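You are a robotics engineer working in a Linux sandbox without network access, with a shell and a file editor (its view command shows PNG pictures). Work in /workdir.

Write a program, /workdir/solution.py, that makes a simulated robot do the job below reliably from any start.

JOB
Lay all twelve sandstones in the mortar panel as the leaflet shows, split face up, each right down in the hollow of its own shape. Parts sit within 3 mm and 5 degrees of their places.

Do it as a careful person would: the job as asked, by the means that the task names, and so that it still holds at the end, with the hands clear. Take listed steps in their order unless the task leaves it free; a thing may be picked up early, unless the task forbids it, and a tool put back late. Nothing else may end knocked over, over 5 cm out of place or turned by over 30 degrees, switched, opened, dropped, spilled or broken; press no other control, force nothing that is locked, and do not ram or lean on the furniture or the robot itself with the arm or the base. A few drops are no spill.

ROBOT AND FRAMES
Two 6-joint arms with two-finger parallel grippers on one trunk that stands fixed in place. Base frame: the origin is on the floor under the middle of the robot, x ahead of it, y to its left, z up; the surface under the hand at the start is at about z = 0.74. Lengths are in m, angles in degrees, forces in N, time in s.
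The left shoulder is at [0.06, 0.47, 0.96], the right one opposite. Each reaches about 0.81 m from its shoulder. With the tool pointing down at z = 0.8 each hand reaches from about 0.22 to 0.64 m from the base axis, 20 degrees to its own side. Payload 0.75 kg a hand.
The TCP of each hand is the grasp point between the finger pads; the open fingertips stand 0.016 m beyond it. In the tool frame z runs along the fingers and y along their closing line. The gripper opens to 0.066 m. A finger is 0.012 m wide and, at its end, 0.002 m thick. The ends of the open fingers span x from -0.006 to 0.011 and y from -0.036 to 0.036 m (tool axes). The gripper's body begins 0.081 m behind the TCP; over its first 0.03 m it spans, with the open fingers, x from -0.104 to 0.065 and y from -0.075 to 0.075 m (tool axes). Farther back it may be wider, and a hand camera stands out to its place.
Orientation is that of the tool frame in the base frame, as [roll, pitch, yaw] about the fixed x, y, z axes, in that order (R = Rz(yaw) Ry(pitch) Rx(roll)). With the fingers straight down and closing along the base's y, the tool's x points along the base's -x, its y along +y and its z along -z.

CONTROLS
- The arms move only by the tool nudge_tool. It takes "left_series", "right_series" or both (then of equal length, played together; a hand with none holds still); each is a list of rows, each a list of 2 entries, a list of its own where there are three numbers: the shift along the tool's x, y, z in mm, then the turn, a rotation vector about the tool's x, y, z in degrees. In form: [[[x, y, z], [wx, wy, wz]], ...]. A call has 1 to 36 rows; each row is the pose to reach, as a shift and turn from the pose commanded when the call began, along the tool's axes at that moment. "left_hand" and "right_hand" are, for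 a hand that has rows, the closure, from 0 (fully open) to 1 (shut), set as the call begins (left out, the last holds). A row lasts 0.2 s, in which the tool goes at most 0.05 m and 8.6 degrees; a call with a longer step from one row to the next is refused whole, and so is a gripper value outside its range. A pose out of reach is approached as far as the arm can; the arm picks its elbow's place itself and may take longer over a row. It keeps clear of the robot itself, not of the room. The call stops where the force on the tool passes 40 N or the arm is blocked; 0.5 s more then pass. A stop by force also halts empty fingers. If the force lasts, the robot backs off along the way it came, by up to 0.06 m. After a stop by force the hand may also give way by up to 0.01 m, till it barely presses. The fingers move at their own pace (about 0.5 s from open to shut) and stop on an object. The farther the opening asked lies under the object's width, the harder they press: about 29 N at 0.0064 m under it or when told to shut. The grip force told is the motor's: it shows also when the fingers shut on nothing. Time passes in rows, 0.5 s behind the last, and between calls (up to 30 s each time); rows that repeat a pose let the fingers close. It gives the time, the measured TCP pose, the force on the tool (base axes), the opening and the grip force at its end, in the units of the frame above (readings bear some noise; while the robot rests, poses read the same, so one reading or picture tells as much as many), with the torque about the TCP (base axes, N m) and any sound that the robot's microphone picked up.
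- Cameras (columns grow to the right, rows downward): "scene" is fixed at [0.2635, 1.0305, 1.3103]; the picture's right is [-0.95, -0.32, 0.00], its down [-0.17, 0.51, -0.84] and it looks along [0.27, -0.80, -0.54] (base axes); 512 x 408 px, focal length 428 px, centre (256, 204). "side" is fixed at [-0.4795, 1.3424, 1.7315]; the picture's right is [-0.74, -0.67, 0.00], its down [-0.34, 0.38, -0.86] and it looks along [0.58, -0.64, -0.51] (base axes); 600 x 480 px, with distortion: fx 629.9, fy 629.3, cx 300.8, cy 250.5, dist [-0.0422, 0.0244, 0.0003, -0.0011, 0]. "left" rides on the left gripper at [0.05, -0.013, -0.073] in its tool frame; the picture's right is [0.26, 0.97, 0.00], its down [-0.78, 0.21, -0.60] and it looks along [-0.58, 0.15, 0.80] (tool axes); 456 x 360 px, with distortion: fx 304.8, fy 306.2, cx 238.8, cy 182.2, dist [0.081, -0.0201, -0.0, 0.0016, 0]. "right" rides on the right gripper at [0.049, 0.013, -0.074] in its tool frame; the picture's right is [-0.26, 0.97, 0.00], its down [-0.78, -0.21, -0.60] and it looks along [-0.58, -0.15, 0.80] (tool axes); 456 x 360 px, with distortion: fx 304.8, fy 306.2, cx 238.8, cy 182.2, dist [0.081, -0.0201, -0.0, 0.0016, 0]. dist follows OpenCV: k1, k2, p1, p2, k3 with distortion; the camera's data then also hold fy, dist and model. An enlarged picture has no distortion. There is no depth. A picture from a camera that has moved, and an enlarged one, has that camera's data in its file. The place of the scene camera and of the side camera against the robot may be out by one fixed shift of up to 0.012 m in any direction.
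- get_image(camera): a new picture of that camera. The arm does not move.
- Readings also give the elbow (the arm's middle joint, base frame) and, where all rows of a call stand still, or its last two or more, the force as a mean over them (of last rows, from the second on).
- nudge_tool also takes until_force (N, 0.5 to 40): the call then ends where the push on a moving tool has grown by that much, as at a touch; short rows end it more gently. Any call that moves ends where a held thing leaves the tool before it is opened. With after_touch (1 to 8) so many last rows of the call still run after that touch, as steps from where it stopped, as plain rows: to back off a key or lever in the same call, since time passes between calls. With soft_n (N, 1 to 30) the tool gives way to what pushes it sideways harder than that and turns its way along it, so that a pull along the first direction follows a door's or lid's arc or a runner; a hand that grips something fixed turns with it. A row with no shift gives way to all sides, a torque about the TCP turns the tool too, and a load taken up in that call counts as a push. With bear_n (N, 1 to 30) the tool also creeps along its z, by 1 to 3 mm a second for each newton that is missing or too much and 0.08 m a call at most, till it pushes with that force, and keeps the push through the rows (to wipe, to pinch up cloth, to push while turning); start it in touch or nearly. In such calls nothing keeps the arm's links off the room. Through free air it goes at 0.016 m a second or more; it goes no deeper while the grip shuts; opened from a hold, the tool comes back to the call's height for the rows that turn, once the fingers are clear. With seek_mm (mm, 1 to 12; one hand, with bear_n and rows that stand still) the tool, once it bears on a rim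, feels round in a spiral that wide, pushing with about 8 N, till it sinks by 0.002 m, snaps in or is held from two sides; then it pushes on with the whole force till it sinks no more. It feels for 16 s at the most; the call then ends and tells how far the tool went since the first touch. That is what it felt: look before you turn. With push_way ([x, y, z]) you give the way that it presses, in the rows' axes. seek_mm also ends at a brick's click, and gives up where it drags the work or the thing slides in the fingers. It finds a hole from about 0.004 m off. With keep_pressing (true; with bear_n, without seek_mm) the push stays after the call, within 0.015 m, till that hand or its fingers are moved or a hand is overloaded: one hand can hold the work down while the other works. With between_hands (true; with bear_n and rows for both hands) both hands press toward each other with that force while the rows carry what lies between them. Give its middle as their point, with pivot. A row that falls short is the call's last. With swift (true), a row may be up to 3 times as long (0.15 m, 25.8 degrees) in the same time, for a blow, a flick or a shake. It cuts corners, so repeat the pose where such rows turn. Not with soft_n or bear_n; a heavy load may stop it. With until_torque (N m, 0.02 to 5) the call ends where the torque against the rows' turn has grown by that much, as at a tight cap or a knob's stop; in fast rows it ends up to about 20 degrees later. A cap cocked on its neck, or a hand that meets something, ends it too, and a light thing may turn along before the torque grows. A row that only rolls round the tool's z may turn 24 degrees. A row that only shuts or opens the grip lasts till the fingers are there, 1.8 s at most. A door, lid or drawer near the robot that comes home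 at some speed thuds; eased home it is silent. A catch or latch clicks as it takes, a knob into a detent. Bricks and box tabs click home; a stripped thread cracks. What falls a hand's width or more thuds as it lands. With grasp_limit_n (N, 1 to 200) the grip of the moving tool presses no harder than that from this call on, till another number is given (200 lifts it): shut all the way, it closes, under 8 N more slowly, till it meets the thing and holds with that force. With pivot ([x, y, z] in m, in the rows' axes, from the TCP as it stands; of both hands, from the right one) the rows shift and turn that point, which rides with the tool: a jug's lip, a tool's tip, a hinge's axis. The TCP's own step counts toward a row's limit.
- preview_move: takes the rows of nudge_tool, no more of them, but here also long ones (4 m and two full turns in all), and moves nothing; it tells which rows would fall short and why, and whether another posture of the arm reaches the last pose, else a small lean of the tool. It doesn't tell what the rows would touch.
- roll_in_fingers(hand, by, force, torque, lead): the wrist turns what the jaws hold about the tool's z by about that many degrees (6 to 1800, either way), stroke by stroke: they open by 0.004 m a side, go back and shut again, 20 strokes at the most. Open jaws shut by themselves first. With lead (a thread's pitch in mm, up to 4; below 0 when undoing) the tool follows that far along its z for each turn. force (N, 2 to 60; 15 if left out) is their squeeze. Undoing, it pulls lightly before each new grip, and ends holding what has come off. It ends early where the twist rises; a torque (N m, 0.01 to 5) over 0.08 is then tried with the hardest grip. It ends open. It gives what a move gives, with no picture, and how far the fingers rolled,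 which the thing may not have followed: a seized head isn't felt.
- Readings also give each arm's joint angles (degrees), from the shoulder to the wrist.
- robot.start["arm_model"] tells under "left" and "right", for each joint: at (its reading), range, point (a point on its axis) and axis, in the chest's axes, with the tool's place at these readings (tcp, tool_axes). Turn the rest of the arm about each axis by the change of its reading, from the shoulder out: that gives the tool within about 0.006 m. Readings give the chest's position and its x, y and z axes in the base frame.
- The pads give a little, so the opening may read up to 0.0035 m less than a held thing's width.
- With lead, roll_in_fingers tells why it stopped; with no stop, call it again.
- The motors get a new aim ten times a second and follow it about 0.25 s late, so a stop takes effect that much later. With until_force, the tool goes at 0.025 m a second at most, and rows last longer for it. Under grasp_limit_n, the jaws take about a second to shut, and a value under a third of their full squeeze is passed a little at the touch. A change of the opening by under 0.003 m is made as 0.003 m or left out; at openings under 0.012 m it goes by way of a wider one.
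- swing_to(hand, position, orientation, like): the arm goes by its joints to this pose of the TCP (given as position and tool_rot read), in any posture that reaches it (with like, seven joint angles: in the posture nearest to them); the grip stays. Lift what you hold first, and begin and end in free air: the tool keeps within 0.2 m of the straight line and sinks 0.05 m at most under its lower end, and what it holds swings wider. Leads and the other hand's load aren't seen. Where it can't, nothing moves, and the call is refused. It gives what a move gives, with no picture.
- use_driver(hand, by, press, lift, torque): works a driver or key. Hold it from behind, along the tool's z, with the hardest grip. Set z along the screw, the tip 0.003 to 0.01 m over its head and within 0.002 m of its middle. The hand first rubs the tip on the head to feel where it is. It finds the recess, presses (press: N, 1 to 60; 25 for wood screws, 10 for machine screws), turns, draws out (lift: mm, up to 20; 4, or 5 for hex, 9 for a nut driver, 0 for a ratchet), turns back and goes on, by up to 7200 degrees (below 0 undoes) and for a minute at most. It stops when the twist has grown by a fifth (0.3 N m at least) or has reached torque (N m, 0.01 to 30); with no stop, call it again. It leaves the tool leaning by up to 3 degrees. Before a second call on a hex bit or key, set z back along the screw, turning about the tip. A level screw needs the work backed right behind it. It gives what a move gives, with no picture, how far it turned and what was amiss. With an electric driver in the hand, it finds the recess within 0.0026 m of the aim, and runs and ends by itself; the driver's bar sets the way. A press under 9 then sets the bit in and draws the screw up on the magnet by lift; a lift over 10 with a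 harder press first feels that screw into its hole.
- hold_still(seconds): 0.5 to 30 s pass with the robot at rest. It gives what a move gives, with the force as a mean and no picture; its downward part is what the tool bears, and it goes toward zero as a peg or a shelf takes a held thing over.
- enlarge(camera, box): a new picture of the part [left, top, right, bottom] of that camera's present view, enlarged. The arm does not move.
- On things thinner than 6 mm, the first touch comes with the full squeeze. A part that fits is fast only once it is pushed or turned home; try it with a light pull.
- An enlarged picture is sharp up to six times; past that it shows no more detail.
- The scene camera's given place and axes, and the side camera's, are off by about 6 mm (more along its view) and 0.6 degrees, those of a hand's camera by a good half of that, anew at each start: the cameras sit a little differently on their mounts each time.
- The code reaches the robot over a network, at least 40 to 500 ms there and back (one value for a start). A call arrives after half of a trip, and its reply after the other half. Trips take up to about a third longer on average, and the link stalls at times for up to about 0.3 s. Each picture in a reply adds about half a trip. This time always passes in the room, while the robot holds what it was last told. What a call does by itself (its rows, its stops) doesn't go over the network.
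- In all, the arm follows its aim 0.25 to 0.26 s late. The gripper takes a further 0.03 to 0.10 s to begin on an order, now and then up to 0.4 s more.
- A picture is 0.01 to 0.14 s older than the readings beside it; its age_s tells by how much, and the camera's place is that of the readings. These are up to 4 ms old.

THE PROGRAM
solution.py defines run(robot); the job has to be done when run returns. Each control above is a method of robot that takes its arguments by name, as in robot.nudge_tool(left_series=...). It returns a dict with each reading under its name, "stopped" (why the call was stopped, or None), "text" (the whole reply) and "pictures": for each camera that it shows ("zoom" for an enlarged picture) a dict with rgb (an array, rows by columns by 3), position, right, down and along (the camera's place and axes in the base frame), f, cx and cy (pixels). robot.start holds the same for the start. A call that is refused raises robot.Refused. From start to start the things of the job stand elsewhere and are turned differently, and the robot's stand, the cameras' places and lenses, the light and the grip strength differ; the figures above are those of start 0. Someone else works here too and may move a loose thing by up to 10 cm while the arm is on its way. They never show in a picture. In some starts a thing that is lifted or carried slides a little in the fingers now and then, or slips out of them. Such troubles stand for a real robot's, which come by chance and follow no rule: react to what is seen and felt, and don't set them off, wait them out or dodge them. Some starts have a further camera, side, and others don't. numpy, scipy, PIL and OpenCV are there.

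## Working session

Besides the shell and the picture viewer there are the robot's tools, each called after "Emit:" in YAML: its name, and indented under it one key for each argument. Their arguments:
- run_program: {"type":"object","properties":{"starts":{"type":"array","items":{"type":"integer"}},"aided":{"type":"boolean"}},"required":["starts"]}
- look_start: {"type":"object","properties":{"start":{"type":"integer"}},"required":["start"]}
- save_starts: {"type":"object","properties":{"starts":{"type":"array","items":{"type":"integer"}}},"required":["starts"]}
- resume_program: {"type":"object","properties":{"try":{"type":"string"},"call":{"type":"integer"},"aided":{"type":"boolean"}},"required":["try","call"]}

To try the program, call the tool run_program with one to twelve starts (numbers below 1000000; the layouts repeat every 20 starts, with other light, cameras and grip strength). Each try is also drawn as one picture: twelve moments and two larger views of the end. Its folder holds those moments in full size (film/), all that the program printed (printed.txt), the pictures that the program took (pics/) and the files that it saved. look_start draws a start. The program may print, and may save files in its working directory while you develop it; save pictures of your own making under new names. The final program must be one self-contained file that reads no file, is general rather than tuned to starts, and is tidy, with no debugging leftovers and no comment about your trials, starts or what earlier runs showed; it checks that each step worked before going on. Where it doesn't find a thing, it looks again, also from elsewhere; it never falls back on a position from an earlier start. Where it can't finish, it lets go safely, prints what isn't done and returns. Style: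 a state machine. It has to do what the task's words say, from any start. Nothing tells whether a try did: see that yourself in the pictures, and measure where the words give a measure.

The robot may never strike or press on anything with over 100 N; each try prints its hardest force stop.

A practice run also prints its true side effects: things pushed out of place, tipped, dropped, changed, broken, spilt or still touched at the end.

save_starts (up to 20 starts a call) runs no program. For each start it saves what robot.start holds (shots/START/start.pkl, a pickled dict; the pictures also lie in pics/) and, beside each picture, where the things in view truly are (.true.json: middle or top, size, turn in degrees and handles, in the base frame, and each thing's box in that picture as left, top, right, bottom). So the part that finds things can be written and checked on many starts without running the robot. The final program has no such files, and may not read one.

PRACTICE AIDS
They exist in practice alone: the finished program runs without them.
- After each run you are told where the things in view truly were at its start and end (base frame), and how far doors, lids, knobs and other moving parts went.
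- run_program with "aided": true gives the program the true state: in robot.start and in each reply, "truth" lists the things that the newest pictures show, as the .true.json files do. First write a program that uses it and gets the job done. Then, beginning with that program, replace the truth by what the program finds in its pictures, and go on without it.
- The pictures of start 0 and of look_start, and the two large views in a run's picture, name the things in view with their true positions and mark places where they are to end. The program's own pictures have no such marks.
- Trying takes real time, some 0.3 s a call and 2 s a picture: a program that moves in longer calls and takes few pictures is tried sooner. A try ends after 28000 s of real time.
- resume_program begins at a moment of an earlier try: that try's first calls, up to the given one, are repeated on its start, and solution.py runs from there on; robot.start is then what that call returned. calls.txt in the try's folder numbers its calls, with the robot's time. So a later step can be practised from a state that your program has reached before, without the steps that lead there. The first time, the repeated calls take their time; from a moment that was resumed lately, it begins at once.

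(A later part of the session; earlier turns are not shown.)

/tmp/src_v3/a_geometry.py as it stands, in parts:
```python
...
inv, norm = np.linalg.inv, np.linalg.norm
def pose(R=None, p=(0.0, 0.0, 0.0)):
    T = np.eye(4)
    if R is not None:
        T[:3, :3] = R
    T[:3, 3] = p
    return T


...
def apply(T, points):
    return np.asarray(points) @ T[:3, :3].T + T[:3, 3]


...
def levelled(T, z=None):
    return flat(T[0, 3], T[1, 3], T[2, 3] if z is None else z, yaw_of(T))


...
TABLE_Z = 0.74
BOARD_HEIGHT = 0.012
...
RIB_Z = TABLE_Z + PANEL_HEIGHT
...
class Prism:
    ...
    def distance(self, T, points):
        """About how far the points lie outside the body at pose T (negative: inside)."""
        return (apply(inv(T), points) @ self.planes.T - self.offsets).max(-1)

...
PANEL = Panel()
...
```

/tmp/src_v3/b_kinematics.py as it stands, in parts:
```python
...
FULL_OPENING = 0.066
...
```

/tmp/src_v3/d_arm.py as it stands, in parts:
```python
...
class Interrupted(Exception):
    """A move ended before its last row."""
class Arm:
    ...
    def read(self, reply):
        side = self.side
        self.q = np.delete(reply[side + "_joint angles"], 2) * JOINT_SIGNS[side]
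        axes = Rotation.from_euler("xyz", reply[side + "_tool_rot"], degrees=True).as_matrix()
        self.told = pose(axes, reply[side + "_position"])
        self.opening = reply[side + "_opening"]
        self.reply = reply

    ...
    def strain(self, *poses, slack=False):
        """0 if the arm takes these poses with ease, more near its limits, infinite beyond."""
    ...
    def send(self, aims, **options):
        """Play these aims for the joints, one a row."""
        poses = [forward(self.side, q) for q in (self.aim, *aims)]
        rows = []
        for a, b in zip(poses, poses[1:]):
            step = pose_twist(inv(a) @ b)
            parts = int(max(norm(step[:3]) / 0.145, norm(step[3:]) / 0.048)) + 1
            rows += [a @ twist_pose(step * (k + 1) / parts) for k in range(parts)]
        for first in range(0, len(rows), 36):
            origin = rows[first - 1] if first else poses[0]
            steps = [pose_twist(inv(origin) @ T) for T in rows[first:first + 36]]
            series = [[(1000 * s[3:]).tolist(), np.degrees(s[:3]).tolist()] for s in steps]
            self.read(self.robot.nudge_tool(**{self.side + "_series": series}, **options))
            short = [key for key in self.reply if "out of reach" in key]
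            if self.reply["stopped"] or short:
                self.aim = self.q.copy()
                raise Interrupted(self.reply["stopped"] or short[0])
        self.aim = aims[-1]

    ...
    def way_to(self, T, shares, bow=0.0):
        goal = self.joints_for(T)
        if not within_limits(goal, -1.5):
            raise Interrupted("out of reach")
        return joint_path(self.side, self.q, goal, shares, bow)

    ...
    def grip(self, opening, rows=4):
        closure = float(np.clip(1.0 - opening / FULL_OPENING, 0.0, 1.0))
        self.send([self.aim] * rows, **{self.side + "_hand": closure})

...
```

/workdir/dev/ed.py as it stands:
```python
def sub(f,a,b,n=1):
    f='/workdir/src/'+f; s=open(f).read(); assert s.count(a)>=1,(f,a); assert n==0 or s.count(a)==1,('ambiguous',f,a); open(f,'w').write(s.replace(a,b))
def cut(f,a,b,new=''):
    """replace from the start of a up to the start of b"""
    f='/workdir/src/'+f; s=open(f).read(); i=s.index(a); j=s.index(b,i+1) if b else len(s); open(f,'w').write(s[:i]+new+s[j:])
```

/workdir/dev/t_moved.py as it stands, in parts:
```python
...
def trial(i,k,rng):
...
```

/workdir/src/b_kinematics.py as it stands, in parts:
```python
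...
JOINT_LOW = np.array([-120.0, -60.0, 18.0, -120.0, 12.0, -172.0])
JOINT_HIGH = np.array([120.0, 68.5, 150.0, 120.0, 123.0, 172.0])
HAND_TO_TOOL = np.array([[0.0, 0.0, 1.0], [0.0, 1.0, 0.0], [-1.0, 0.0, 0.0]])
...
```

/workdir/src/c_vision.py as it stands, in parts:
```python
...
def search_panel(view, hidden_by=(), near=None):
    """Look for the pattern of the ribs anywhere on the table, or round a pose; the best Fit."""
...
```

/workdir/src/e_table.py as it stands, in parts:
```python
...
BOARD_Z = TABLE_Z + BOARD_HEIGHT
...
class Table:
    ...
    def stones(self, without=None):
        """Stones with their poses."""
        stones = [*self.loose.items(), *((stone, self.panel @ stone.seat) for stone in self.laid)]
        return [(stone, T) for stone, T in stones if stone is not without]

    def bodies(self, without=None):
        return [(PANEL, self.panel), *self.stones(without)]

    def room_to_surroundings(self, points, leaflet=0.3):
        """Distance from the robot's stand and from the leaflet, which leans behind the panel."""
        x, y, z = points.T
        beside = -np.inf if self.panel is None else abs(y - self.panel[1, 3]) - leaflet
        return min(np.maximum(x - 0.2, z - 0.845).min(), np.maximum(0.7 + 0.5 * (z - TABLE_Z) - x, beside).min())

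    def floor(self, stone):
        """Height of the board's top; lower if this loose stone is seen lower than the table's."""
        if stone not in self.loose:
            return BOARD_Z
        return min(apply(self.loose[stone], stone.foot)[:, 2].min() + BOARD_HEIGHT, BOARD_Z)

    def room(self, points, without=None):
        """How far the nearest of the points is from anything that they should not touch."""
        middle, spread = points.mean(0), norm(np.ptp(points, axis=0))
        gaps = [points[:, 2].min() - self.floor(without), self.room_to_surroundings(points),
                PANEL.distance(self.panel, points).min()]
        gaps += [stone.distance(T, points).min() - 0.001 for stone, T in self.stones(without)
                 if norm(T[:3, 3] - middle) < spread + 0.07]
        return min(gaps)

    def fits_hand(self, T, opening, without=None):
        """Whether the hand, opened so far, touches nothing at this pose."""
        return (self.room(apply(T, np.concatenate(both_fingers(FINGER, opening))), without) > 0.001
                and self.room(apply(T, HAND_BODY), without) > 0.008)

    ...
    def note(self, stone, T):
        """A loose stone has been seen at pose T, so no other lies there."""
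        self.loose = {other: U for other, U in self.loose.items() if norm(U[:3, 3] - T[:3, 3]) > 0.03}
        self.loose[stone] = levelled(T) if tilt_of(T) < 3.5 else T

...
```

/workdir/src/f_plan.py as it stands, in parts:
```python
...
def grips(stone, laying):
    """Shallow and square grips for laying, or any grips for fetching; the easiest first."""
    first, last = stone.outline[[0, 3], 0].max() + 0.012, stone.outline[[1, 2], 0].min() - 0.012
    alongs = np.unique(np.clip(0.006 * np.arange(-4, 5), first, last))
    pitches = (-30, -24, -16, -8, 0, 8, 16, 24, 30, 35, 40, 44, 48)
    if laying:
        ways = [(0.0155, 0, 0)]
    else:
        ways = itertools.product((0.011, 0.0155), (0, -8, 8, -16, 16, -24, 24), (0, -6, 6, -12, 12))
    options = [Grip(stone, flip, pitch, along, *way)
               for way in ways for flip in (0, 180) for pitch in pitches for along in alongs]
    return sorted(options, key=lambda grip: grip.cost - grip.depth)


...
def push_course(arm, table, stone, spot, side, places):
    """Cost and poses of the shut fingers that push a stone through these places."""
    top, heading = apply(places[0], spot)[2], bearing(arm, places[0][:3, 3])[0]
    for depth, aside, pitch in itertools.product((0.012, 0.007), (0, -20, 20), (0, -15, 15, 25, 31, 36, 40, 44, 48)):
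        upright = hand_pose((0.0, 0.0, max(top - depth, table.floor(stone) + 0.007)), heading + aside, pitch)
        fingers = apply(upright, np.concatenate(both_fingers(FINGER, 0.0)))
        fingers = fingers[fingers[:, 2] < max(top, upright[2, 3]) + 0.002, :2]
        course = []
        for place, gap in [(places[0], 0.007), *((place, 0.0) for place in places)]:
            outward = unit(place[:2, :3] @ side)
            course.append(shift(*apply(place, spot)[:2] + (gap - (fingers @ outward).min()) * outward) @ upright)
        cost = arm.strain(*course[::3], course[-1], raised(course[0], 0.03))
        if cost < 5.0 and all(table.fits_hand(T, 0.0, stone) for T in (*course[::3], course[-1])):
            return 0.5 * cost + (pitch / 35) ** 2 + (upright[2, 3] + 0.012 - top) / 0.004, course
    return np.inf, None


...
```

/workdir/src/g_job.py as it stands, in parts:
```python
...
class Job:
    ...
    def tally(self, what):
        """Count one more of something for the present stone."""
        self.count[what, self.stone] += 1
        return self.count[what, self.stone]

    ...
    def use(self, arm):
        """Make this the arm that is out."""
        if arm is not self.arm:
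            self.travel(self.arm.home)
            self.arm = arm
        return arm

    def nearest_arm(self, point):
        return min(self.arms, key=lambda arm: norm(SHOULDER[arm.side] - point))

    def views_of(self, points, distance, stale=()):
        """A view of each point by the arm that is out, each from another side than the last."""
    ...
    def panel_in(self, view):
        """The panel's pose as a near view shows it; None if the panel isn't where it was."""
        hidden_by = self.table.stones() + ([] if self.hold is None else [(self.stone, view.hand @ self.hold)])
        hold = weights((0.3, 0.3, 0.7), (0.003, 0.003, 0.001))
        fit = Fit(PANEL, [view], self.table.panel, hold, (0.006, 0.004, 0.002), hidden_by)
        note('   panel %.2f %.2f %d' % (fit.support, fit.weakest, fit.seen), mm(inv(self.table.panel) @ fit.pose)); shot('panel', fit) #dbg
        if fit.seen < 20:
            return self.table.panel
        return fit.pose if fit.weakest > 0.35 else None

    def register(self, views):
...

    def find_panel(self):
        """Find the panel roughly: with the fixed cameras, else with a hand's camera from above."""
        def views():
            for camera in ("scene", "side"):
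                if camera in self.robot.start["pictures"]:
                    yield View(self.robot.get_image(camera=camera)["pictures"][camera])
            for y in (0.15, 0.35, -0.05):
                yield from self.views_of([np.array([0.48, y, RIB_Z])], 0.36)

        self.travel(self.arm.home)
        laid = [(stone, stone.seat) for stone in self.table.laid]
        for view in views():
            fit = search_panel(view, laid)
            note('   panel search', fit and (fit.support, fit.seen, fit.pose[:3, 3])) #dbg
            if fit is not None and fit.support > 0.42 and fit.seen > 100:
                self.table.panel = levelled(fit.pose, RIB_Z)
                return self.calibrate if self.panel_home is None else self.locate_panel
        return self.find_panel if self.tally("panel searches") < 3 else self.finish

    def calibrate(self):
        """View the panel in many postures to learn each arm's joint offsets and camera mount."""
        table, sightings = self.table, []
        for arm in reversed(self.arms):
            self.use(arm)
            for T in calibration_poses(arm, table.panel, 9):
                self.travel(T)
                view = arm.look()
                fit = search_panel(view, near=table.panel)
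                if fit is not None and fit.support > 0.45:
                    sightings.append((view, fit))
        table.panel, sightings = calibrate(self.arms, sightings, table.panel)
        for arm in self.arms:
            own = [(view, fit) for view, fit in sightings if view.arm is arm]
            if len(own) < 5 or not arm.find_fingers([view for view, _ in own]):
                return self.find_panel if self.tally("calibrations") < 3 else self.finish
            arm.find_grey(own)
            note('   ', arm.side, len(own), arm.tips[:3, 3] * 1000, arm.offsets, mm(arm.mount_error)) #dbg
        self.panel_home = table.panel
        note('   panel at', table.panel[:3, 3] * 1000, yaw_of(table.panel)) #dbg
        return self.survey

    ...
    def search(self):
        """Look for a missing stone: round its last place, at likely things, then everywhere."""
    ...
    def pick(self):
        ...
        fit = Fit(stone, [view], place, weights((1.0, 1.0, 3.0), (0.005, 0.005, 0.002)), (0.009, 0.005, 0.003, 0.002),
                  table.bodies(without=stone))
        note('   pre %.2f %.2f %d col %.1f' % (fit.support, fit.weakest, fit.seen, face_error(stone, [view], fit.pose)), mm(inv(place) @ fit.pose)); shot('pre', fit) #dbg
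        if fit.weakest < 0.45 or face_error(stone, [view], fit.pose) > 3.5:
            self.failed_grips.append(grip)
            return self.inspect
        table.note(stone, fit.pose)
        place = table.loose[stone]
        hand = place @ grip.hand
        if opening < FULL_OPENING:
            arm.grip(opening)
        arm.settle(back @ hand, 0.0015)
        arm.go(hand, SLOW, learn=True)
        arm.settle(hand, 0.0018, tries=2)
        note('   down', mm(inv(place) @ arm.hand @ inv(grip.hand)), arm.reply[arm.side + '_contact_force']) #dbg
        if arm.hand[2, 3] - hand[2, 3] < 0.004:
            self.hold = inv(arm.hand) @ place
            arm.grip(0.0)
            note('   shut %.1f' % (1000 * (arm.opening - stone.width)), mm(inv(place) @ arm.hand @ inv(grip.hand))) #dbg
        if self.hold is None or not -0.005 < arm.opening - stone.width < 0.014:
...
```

```bash
cd /workdir/dev; python - <<'E'
from ed import *
cut('g_job.py','    def find_panel','    def calibrate(self)','''    def find_panel(self):
        """Find the panel roughly, with a hand's camera from high above."""
        laid = [(stone, stone.seat) for stone in self.table.laid]
        for y in (0.18, 0.35, 0.0, 0.52, -0.18):
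            point = np.array([0.48, y, RIB_Z])
            self.use(self.nearest_arm(point))
            for view in self.views_of([point], 0.36):
                fit = search_panel(view, laid)
                note('   panel search', fit and (fit.support, fit.seen, fit.pose[:3, 3])) #dbg
                if fit is not None and fit.support > 0.5 and fit.seen > 100:
                    self.table.panel = levelled(fit.pose, RIB_Z)
                    return self.calibrate if self.panel_home is None else self.locate_panel
        return self.find_panel if self.tally("panel searches") < 3 else self.finish

''')
sub('e_table.py','''        return [(PANEL, self.panel), *self.stones(without)]''','''        return [] if self.panel is None else [(PANEL, self.panel), *self.stones(without)]''')
cut('e_table.py','        gaps = [points[:, 2].min() - self.floor','    def fits_hand','''        gaps = [body.distance(T, points).min() - 0.001 for body, T in self.bodies(without)
                if body is PANEL or norm(T[:3, 3] - middle) < spread + 0.07]
        return min(points[:, 2].min() - self.floor(without), self.room_to_surroundings(points), *gaps)

''')
sub('e_table.py',"gaps = [body.distance(T, points).min() - 0.001 for body, T in self.bodies(without)","gaps = [body.distance(T, points).min() - 0.001 * (body is not PANEL) for body, T in self.bodies(without)")
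E
cd ..; dev/brief.sh 015_start11 330 | grep -E "^-- \w+ (6|10) " | cut -c1-330; dev/brief.sh 015_start19 250 | grep -E "^-- \w+ 8 "
```

```text
-- search 6 left t=943 | found 11 0.83 [662.8 578.8 750.9] yaw -110 tilt 2;
-- search 6 left t=957 |
-- survey 6 left t=957 | found 10 0.84 [ 657.7 -273.9 742.1] yaw 124 tilt 9; found 11 0.81 [663.9 577.2 748.6] yaw -110 tilt 0; found 8 0.79 [ 418. -195.4 750.5] yaw -178 tilt 1; found 9 0.68 [548.4 562.8 752.2] yaw 85 tilt 2; found 7 0.66 [628.1 465.9 752.4] yaw 158 tilt 4; found 6 0.60 [418.4 557. 752.4] yaw -169 tilt 0;
-- choose 6 right t=1030 |
-- inspect 6 right t=1030 | found 6 0.90 [418.7 556.8 752.4] yaw -169 tilt 0;
-- pick 6 left t=1055 | grip left p0 a0 h16 cost 0.0 lay 0.066 [ 13.8 24. 115.4 0.7 42.9 0.1]; pre 0.92 0.89 55 col 0.8 [-0.3 0.4 0.4 0.5 -0.1 -0.7]; hold 0.70 0.70 45 col 2.6 [-0.7 1.7 -0.6 -0.2 -0.3 -1.4] open -0.9;
-- carry 6 left t=1074 | lay cost 0.0 [ 1.4 0.6 -179.7 -0.7 1.6 16. ];
-- align 6 left t=1091 | hold 0.73 0.71 27 col 3.0 [ 0.1 6.5 -2. 2. 0.7 1. ] open -0.9;
-- align 6 left t=1095 | hold 0.77 0.76 27 col 2.6 [ 1.1 1.4 -0.4 -0.3 0.3 -0. ] open -0.9;
-- insert 6 left t=1095 | in [-0.2 -0.5 -0.2 2.9 0.5 4. ] [-4.9, 3.1, 10.1];
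-- check 6 left t=1114 | seat 6 0.83 0.78 84 col 0.7 [-0.2 -0.2 0.6 0.6 0.5 -1. ] top -0.9;
-- choose 6 left t=1124 |
-- inspect 10 left t=1431 | found 10 0.83 [ 649.3 -271.8 749.1] yaw 128 tilt 4;
-- pick 10 right t=1450 | grip right p-24 a0 h17 cost 1.0 fetch 0.066 [ 26. 64.5 39.4 -21.2 68.6 -95.7]; pre 0.91 0.84 50 col 1.4 [ 0.4 -0. -0.1 2.5 0.6 -1.7];!! trouble Interrupted('out of reach');
-- recover 10 right t=1459 |
-- choose 10 right t=1465 |
-- inspect 10 right t=1465 | found 10 0.82 [ 650.9 -272.8 748.6] yaw 128 tilt 3;
-- pick 10 right t=1475 | grip right p-16 a0 h16 s0 r-6 cost 3.4 fetch 0.066 [ 23.2 63.1 40.7 -12.7 66.2 -100.9]; pre 0.92 0.84 47 col 1.9 [-0. -0.1 -0.3 3.5 3.1 -0.3];
-- inspect 10 right t=1500 | found 10 0.81 [ 662.1 -279.6 748.8] yaw 147 tilt 3;
-- pick 10 right t=1510 | grip right p-24 a0 h17 cost 1.0 fetch 0.066 [ 24.2 62.1 44.6 -20.4 61. -115.8]; pre 0.89 0.77 48 col 2.0 [-0. -0.1 -0.3 1.8 2.4 -0.7]; hold 0.74 0.63 35 col 1.7 [ 0.8 -0.4 -0.5 -0.3 0.3 -1. ] open -0.5;
-- carry 10 right t=1532 | lay cost inf [-0.4 24.2 0.2 -0.7 -1.4 16.1];
-- set_down 10 right t=1532 | hold 0.91 0.88 34 col 1.0 [-0.5 -0.4 -0.2 0.2 -0.2 -0.2] open -0.5;
-- choose 10 right t=1559 |
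-- inspect 10 right t=1559 | found 10 0.88 [318.2 2.7 738.9] yaw -60 tilt 0;
-- pick 10 left t=1586 | grip left p0 a0 h16 cost 0.0 lay 0.066 [-60.7 50.4 66.6 0.7 65.3 -3. ]; pre 0.97 0.96 49 col 0.6 [-0.1 -0.1 0.2 -0.2 -0.6 -0.1]; hold 0.92 0.91 62 col 0.6 [-0.1 -1.4 0.1 1.6 0.2 -0.8] open -0.5;
-- carry 10 left t=1604 | lay cost 0.0 [ 0. 0.7 -0. -1. -1.5 15.2];
-- align 10 left t=1614 | hold 0.91 0.90 62 col 1.6 [-0.1 -0.5 0.1 0.6 -0. -0.1] open -0.5;
-- insert 10 left t=1614 | in [-0.1 0.1 -0.2 -0.6 0.4 -1.8] [-2.4, -0.8, 2.5];
-- check 10 left t=1630 | seat 10 0.95 0.93 110 col 0.7 [ 0.6 -0.2 -0.1 -1.2 0.8 -1.6] top -1.2;
-- choose 10 left t=1640 |
-- inspect 8 left t=1084 | found 8 0.91 [ 407.6 -296.7 751.3] yaw 25 tilt 0;
-- pick 8 right t=1101 | grip right p16 a0 h16 cost 0.4 lay 0.066 [ 25.6 20.4 125. 1.3 17.5 1.3]; pre 0.95 0.94 44 col 3.0 [-0.1 -0. -0.2 -1.6 1.2 -0.1]; hold 0.94 0.91 44 col 1.5 [-0.4 0.3 0.2 0.2 -0.4 -0.4] open -0.4;
-- carry 8 right t=1116 | lay cost 0.2 [ 0.2 -16.2 -0.1 0.6 -0.6 17.9];!! stopped stopped in row 8 (right hand): the held thing left the tool; the commanded pose is now the measured one;!! trouble Interrupted('stopped in row 8 (right hand): the held 
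-- recover 8 right t=1122 |!! lost the stone at [ 0.4 -0.2 0.8];
-- choose 8 right t=1129 |
-- search 8 right t=1129 | found 8 0.85 [ 400.5 -262.9 752.4] yaw 22 tilt 0;
-- inspect 8 right t=1143 | found 8 0.93 [ 399.9 -263. 752.1] yaw 23 tilt 0;
-- pick 8 right t=1153 | grip right p-16 a0 h16 cost 0.4 lay 0.066 [ 32.6 21.3 123.3 -6.4 18.8 -162.4]; pre 0.97 0.97 46 col 0.9 [-0.1 -0.2 -0.3 -2.5 -0.2 -1.3]; hold 0.94 0.94 35 col 2.3 [-0.6 -0.8 0.3 -1.4 -0.3 -1.3] open -0.4;
-- carry 8 right t=1181 | lay cost 0.5 [-24.4 -0.5 178.2 0.7 -0.7 16.4];
-- align 8 right t=1192 | hold 0.90 0.90 35 col 1.1 [-0.3 -0.8 -0.1 -0.6 -0.1 -0.5] open -0.4;
-- insert 8 right t=1192 | in [ 0.8 -0.9 -0.5 3.9 2.8 9.9] [-3.1, -1.3, 8.5];
-- align 8 right t=1204 | hold 0.91 0.90 35 col 1.2 [-0.2 -0.5 -0.1 -0.4 -0.1 -0.3] open -0.4;
-- insert 8 right t=1204 | in [ 0.8 -0.9 -0.3 3.4 2.7 9.6] [-0.8, 0.6, 8.2];
-- align 8 right t=1216 | hold 0.91 0.90 35 col 1.4 [-0.1 -0.4 -0. -0.1 -0.1 -0.1] open -0.4;
-- insert 8 right t=1216 | in [ 0.5 -0.7 -0.4 1.1 2.7 9.4] [-5.5, -5.4, 8.6];
-- align 8 right t=1227 | hold 0.93 0.92 35 col 1.4 [-0.1 -0.5 -0. 0.1 -0. 0. ] open -0.4;
-- insert 8 right t=1227 | in [ 0.8 -0.5 0.1 2.5 2.9 9.2] [-6.6, -11.6, 8.6];
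-- align 8 right t=1238 | hold 0.92 0.90 35 col 1.2 [-0.1 -0.3 0.1 0.1 0. -0.1] open -0.4;
-- insert 8 right t=1238 | in [ 0.7 -0.5 -0. 1.6 2.3 9.4] [-5.2, -9.6, 6.9];
-- align 8 right t=1249 | hold 0.91 0.89 35 col 1.7 [-0. -0.6 0. 0.2 -0.1 0.1] open -0.4;
-- align 8 right t=1252 | hold 0.92 0.90 35 col 1.1 [-0.2 -0.4 0.1 0. -0. -0.1] open -0.4;
-- insert 8 right t=1252 | in [-0.5 0.3 -0.2 -1. -2.1 1.2] [-3.0, -4.1, 4.0];
-- check 8 right t=1271 | seat 8 0.91 0.90 118 col 1.0 [ 0.3 0.1 -0. 1.4 0.5 -1.8] top -1.6;
-- choose 8 right t=1281 |
```

```bash
cd /workdir; awk '/^-- pick 10 right t=1450/,/^-- inspect 10 right t=1500/' runs/015_start11/notes.txt | cut -c1-200;  awk '/^-- align 8 right t=1192/,/^-- insert 8 right t=1216/' runs/015_start19/notes.txt | cut -c1-200; grep -E "^ +(left|right) " runs/015_start19/notes.txt; ls runs/015_start19/dbg | awk -F_ '{print}' | grep -E "v1(2[6-9]|3[0-9])\." | tr '\n' ' '
```

```text
-- pick 10 right t=1450
   grip right p-24 a0 h17 cost 1.0 fetch 0.066 [ 26.   64.5  39.4 -21.2  68.6 -95.7]
     v148 call 550
   pre 0.91 0.84 50 col 1.4 [ 0.4 -0.  -0.1  2.5  0.6 -1.7]
!! trouble Interrupted('out of reach')
-- recover 10 right t=1459
-- choose 10 right t=1465
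-- inspect 10 right t=1465
     v149 call 556
     v150 call 558
   found 10 0.82 [ 650.9 -272.8  748.6] yaw 128 tilt 3
-- pick 10 right t=1475
   grip right p-16 a0 h16 s0 r-6 cost 3.4 fetch 0.066 [  23.2   63.1   40.7  -12.7   66.2 -100.9]
     v151 call 561
   pre 0.92 0.84 47 col 1.9 [-0.  -0.1 -0.3  3.5  3.1 -0.3]
   down [-0.3  0.2  0.4  1.5 -3.3  4.9] [-5.7, -1.9, 6.0]
-- inspect 10 right t=1500
-- align 8 right t=1192
     v120 call 456
   hold 0.90 0.90 35 col 1.1 [-0.3 -0.8 -0.1 -0.6 -0.1 -0.5] open -0.4
   panel 0.90 0.89 17 [ 0.   0.   0.1 -2.5 -2.3  0.2]
-- insert 8 right t=1192
   over [ 0.  -0.   0.1 -0.  -0.6 16.4]
   in [ 0.8 -0.9 -0.5  3.9  2.8  9.9] [-3.1, -1.3, 8.5]
-- align 8 right t=1204
     v121 call 461
   hold 0.91 0.90 35 col 1.2 [-0.2 -0.5 -0.1 -0.4 -0.1 -0.3] open -0.4
   panel 0.91 0.90 16 [ 0.   0.   0.1 -2.6 -2.3  0.3]
-- insert 8 right t=1204
   over [-0.2  0.2 -0.2 -0.4 -0.1 16. ]
   in [ 0.8 -0.9 -0.3  3.4  2.7  9.6] [-0.8, 0.6, 8.2]
-- align 8 right t=1216
     v122 call 466
   hold 0.91 0.90 35 col 1.4 [-0.1 -0.4 -0.  -0.1 -0.1 -0.1] open -0.4
   panel 0.89 0.88 17 [ 0.   0.   0.2 -2.2 -2.5  0.4]
-- insert 8 right t=1216
    left 7 [ 5.   0.1 14.5] [-0.7  0.1  0.2  2.1 -0.4  0.3] [ 0.   0.1  0.   0.8 -4.   0.3]
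    right 9 [ 1.6  2.4 12.7] [ 0.6  0.3 -0.1 -2.3  0.9  0.8] [-0.1 -0.   0.  -1.9  3.2 -3.1]
125_hold_v126.jpg 126_panel_v126.jpg 127_panel_v127.jpg 128_panel_v128.jpg 129_seat_v127.jpg 130_seat_v128.jpg 131_found_v130.jpg 132_found_v129.jpg 133_pre_v131.jpg 134_hold_v132.jpg 135_hold_v133.jpg 136_panel_v133.jpg 137_panel_v134.jpg 138_panel_v135.jpg 139_seat_v134.jpg 140_seat_v135.jpg 141_found_v136.jpg 142_found_v137.jpg 143_pre_v138.jpg 144_hold_v139.jpg 
```

```bash
cd /workdir/dev; python - <<'E'
from ed import *
sub('g_job.py','''        if fit.seen < 20:
            return self.table.panel
        return fit.pose if fit.weakest > 0.35 else None
''','''        if fit.seen < 20:
            return fit.pose if fit.weakest > 0.6 else self.table.panel
        return fit.pose if fit.weakest > 0.35 else None
''')
sub('d_arm.py','''                self.aim = self.q.copy()
''','''                note('   reply', self.reply['text'][:600].replace('\\n', ' | '), 'aims', aims[-1], 'q', self.q) #dbg
                self.aim = self.q.copy()
''')
sub('d_arm.py','''            raise Interrupted("out of reach")''','''            note('   goal', goal, T[:3, 3] * 1000) #dbg
            raise Interrupted("out of reach")''')
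E
cat > /tmp/tw.py <<'E'
def tweak(job):
    job.recover = lambda: None
    job.carry = lambda: None
    job.inspect = lambda: None
E
python resume.py 015_start11 1450 pick /tmp/tw.py
```

```text
call 547 pick 1450.3
```

Emit:
resume_program:
  try: "015_start11"
  call: 547

```text
start 11: the program ran to its end; ended at 1467 s after 8 calls; force stops 0; side effects: ss stone2 is still touched; picture: runs/016_start11/film.png
truly, at the start (base frame, m): mortar panel middle [0.475, 0.21, 0.753], turned -5.0 degrees; orange sandstone middle [0.413, -0.19, 0.764], turned -177.0 degrees; cream sandstone middle [0.536, 0.57, 0.764], turned 86.0 degrees; brown sandstone middle [0.651, -0.264, 0.765], turned 128.0 degrees; yellow sandstone middle [0.654, 0.587, 0.764], turned -109.0 degrees; beige sandstone middle [0.51, -0.266, 0.764], turned -165.0 degrees; red sandstone middle [0.517, -0.091, 0.765], turned -90.0 degrees; yellow sandstone middle [0.408, 0.56, 0.764], turned -168.0 degrees; cream sandstone middle [0.622, 0.471, 0.764], turned 159.0 degrees; brown sandstone middle [0.628, -0.075, 0.765], turned 28.0 degrees; yellow sandstone middle [0.374, 0.472, 0.761], turned -16.0 degrees; beige sandstone middle [0.486, 0.418, 0.764], turned -144.0 degrees; orange sandstone middle [0.425, -0.096, 0.765], turned -92.0 degrees; second stone board middle [0.52, -0.153, 0.746], turned -87.0 degrees; teal t-shirt middle [0.445, -0.448, 0.762], its own corners (two of the hem, then the upper outer ends) [[0.468, -0.499, 0.743], [0.439, -0.444, 0.742], [0.507, -0.416, 0.741], [0.33, -0.492, 0.741]], the middle of its top edge [0.41, -0.403, 0.742], 22% lying open
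truly, at the end (base frame, m): mortar panel middle [0.475, 0.21, 0.753], turned -5.0 degrees; orange sandstone middle [0.362, 0.167, 0.765], turned -5.0 degrees; cream sandstone middle [0.439, 0.158, 0.765], turned -6.0 degrees; brown sandstone middle [0.652, -0.266, 0.797], turned 128.0 degrees; yellow sandstone middle [0.654, 0.587, 0.764], turned -109.0 degrees; beige sandstone middle [0.351, 0.227, 0.765], turned -5.0 degrees; red sandstone middle [0.435, 0.218, 0.766], turned -5.0 degrees; yellow sandstone middle [0.522, 0.21, 0.765], turned -5.0 degrees; cream sandstone middle [0.592, 0.203, 0.765], turned -5.0 degrees; brown sandstone middle [0.362, 0.281, 0.766], turned -5.0 degrees; yellow sandstone middle [0.441, 0.272, 0.765], turned -5.0 degrees; beige sandstone middle [0.524, 0.266, 0.765], turned -5.0 degrees; orange sandstone middle [0.606, 0.257, 0.766], turned -6.0 degrees; second stone board middle [0.52, -0.153, 0.746], turned -87.0 degrees; teal t-shirt middle [0.445, -0.448, 0.762], its own corners (two of the hem, then the upper outer ends) [[0.468, -0.499, 0.743], [0.439, -0.444, 0.742], [0.507, -0.416, 0.741], [0.33, -0.492, 0.741]], the middle of its top edge [0.41, -0.403, 0.742], 22% lying open; first stone board middle [0.535, 0.507, 0.746], turned -91.0 degrees
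Not laid: brown stone (row 3, place 3), yellow stone (row 3, place 4)
```

```bash
cd /workdir; cut -c1-250 runs/016_start11/notes.txt; grep -h -o "[^|]*out of reach[^|]*" runs/00*/notes.txt runs/00*/printed.txt 2>/dev/null | sort | uniq -c | sort -rn | head -5 | cut -c1-300; grep -h "grip right\|grip left" runs/01[15]_*/notes.txt | python -c "
import sys,re
import numpy as np
Q=np.array([[float(x) for x in re.findall(r'-?\d+\.?\d*',l[l.index('['):])] for l in sys.stdin]); print(len(Q)); 
for q in Q[Q[:,1]>62]: print(q)"
```

```text
-- pick 10 right t=1450
   grip right p-24 a0 h17 cost 1.0 fetch 0.066 [ 26.   64.5  39.4 -21.2  68.6 -95.7]
     v0 call 550
   pre 0.91 0.85 50 col 1.8 [ 0.4 -0.1  0.   2.4  1.  -1.5]
   down [-0.1  0.   0.   1.2  1.2  0.1] [-10.2, -5.3, 1.4]
   shut -0.5 [-0.1  0.  -0.5  1.2  0.6  0.2]
     v1 call 555
   hold 0.87 0.84 32 col 1.6 [-0.3 -0.9 -0.4  0.2 -0.2 -0.4] open -0.5
-- <lambda> 10 right t=1467
      1 {'stopped': None, 'text': '', 't': 7.2, 'left_position': [0.4305, 0.1228, 0.9966], 'left_tool_rot': [178.3, -19.7, -179.4], 'left_contact_force': [2.9, -3.1, 0.4], 'left_ft_torque': [0.05, -0.03, 0.04], 'left_opening': 0.0661, 'left_grasp_force': 0.1, 'left_joint angles': [38.8, 54.4, 0.0, 1
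      1 view t 6.4 cmd [0.48 0.14 0.92] e [ 1.  11.6  2. ] [ 0.5  0.9 -0.3] dq None F [-0.5, 1.4, 1.1] op 0.0661 None [('left hand out of reach, approached as far as the arm can', 'row 4 (row 4: the arm is stretched; short by 0.011 m and 0.0 degrees)')]
      1 left hand out of reach, approached as far as the arm can: row 9 (row 9: joint 5 at its end (1 is at the shoulder); short by 0.001 m and 6.0 degrees)
342
[ 17.5  67.2  41.4  47.6  57.  -77.6]
[ 43.3  62.4  46.5 -26.3  49.   52.1]
[ 25.   64.5  39.8 -22.6  74.5 -97.5]
[  4.3  64.3  40.1  24.6  72.8 100.8]
[ 42.4  67.4  36.4 -28.1  59.8 -92.4]
[ 14.   65.9  38.1  32.2  73.  -85.6]
[ 23.5  66.2  43.4  47.   50.5 -71.2]
[  9.3  62.6  45.4  33.7  64.9 105.7]
[  16.5   62.7   41.2  -12.7   66.  -138. ]
[ 28.4  64.3  41.5 -31.   76.2 101.8]
[ -1.3  64.3  40.   24.7  69.4 110. ]
[ 38.9  66.8  40.9 -32.8  45.1  56.9]
[-66.8  62.6  42.2  -3.3  79.2 145.3]
[-68.7  63.9  39.5   1.4  74.2 -67.4]
[ 2.1 63.6 38.   1.6 83.9  1.7]
[  22.2   62.2   42.8   -4.9   62.7 -153. ]
[ 36.8  64.2  46.3 -36.   39.8  54.4]
[ 16.5  62.9  41.2  12.3  67.6 118.1]
[  0.6  67.2  36.4  25.   75.8 105.1]
[ 28.4  66.6  39.8  30.1  45.4 -73.3]
[-49.2  63.7  44.6 -27.4  48.7  59. ]
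[ 34.5  62.6  41.6  13.8  62.3 117.9]
[ 32.5  66.2  37.5 -18.8  49.6  39.5]
[-14.1  65.4  34.5   6.1  79.2  86.3]
[ 24.6  66.   33.9 -11.4  72.5 -89.2]
[ 20.   67.4  39.1  34.6  48.3 -47.5]
[ 10.6  63.5  45.6  36.5  54.1 -71.2]
[35.4 62.8 45.3 -3.8 41.5  9.8]
[  -0.7   63.1   38.8    3.5   87.9 -161.3]
[ 26.   64.5  39.4 -21.2  68.6 -95.7]
[  23.2   63.1   40.7  -12.7   66.2 -100.9]
[  24.2   62.1   44.6  -20.4   61.  -115.8]
[  5.3  62.9  40.7  16.1  72.7 108. ]
[ 40.6  64.4  45.4 -39.5  47.5  74.4]
[ 13.8  66.5  35.3 -27.8  76.5  85.4]
[ 23.2  64.4  42.9  22.5  46.7 114. ]
[ 26.4  63.3  41.8 -14.3  52.9  34.4]
[  9.1  62.1  44.8  19.9  58.1 -36. ]
[ 25.8  62.6  45.9  17.   46.9 137.4]
[  44.1   62.5   40.6   -8.1   68.9 -119.7]
[  3.2  62.2  40.9  -1.3  75.  160.1]
[-25.2  67.1  42.1 -46.3  51.1  76. ]
[ 39.9  63.4  44.2  25.4  49.5 -65.3]
[  32.5   62.3   44.3  -22.5   60.6 -119.3]
[18.1 65.9 38.7 32.7 63.1 92.8]
[ 32.2  63.   44.3   8.5  42.9 -11.5]
[ 15.3  63.8  44.7  39.   55.4 -74.5]
```

```bash
cd /workdir/dev; python - <<'E'
from ed import *
sub('g_job.py','''        hand = place @ grip.hand
        if opening < FULL_OPENING:''','''        hand = place @ grip.hand
        if arm.strain(hand, back @ hand, slack=True) == np.inf:
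            return self.pick
        if opening < FULL_OPENING:''')
E
cat > t_relax.py <<'E'
import sys,glob,re,io,contextlib
opts=sys.argv[1]
import builtins
_open=open
def popen(f,*a,**k):
    if isinstance(f,str) and f.startswith('/workdir/src/'):
        s=_open(f).read()
        if 'A' in opts: s=s.replace('120.0, 68.5,','120.0, 70.0,')
        if 'B' in opts: s=s.replace('40, 44, 48)','40, 44, 48, 52, 55)')
        if 'C' in opts: s=s.replace('.max() + 0.012, stone.outline[[1, 2], 0].min() - 0.012','.max() + 0.005, stone.outline[[1, 2], 0].min() - 0.005').replace('np.arange(-4, 5)','np.arange(-6, 7)')
        if 'D' in opts: s=s.replace('without) > 0.008)','without) > 0.003)')
        if 'E' in opts: s=s.replace('if body is PANEL or norm(T[:3, 3] - middle) < spread + 0.07]','if body is PANEL]')
        if 'F' in opts: s=s.replace('return min(apply(self.loose[stone], stone.foot)[:, 2].min() + BOARD_HEIGHT, BOARD_Z)','return apply(self.loose[stone], stone.foot)[:, 2].min()')
        if 'G' in opts: s=s.replace('0.7 + 0.5 * (z - TABLE_Z) - x','0.9 - x')
        if 'H' in opts: s=s.replace('if cost < 5.0 and all','if cost < 9.0 and all')
        return io.StringIO(s)
    return _open(f,*a,**k)
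builtins.open=popen
from t_moved import *
rng=np.random.default_rng(1); b=io.StringIO()
with contextlib.redirect_stdout(b):
    for n in range(60): trial(n%20,int(rng.choice([0])),rng)
_open('/tmp/relax_%s.txt'%opts,'w').write(b.getvalue())
L=b.getvalue().splitlines(); F=sorted(int(re.search(r' r (\d+)',l)[1]) for l in L if 'FAIL' in l); print(opts,len(F),F)
E
export OMP_NUM_THREADS=1 OPENBLAS_NUM_THREADS=1; echo A B C E F G ABCD ABCDE | xargs -n1 -P2 python t_relax.py
```

```text
A 28 [697, 701, 707, 708, 711, 711, 733, 733, 734, 736, 736, 737, 738, 739, 740, 740, 747, 747, 752, 755, 755, 758, 761, 761, 762, 765, 768, 772]
B 32 [697, 701, 707, 708, 711, 711, 728, 733, 733, 734, 734, 736, 736, 737, 738, 738, 739, 739, 740, 740, 747, 747, 752, 755, 755, 758, 761, 761, 762, 765, 768, 772]
E 25 [697, 701, 708, 711, 733, 733, 734, 734, 736, 736, 738, 739, 740, 740, 747, 752, 755, 755, 758, 761, 761, 762, 765, 768, 772]
C 30 [697, 701, 707, 708, 711, 711, 728, 733, 733, 734, 736, 736, 737, 738, 738, 739, 740, 740, 747, 747, 752, 755, 755, 758, 761, 761, 762, 765, 768, 772]
F 25 [697, 701, 711, 711, 733, 733, 734, 736, 736, 737, 738, 739, 740, 747, 747, 752, 755, 755, 758, 761, 761, 762, 765, 768, 772]
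G 33 [680, 703, 721, 724, 726, 734, 737, 737, 739, 740, 740, 741, 742, 743, 745, 747, 749, 749, 752, 754, 755, 757, 758, 760, 760, 761, 761, 762, 763, 765, 771, 775, 776]
ABCDE 17 [708, 733, 734, 736, 736, 738, 739, 740, 747, 755, 755, 761, 761, 762, 765, 768, 772]
ABCD 25 [697, 701, 708, 711, 733, 733, 734, 736, 736, 738, 739, 740, 740, 747, 747, 752, 755, 755, 758, 761, 761, 762, 765, 768, 772]
```

```bash
cd /workdir; ls; ls dev; wc -l src/*; ls runs | tail -20
```

```text
__pycache__
dev
notes.txt
pics
runs
shots
solution.py
src
start0
view
__pycache__
brief.sh
dbg.py
ed.py
fake.py
fitpanel0.py
grid.py
judge.py
kin.py
lib.py
logrob.py
mk.sh
mkcases.py
mont.py
moves.py
only.py
p2.py
p3.py
p4.py
p5.py
p6.py
p7.py
phead.py
probe_lib.py
reach.py
resume.py
section.py
sh.py
smoke.py
sum.py
t_band.py
t_basin.py
t_cal.py
t_col.py
t_f.py
t_finger.py
t_fit.py
t_hold.py
t_insp.py
t_insp2.py
t_mask.py
t_misc.py
t_moved.py
t_old.py
t_panel.py
t_plan.py
t_ps.py
t_push.py
t_reach2.py
t_rec.py
t_relax.py
t_scene.py
t_search.py
t_sep.py
truth.py
  258 src/a_geometry.py
  130 src/b_kinematics.py
  404 src/c_vision.py
  251 src/d_arm.py
  110 src/e_table.py
  244 src/f_plan.py
  554 src/g_job.py
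 1951 total
011_start6
011_start7
011_start8
012_start14
012_start18
012_start6
013_start18
013_start6
014_start14
014_start18
014_start5
015_start11
015_start12
015_start15
015_start16
015_start17
015_start18
015_start19
015_start9
016_start11
```

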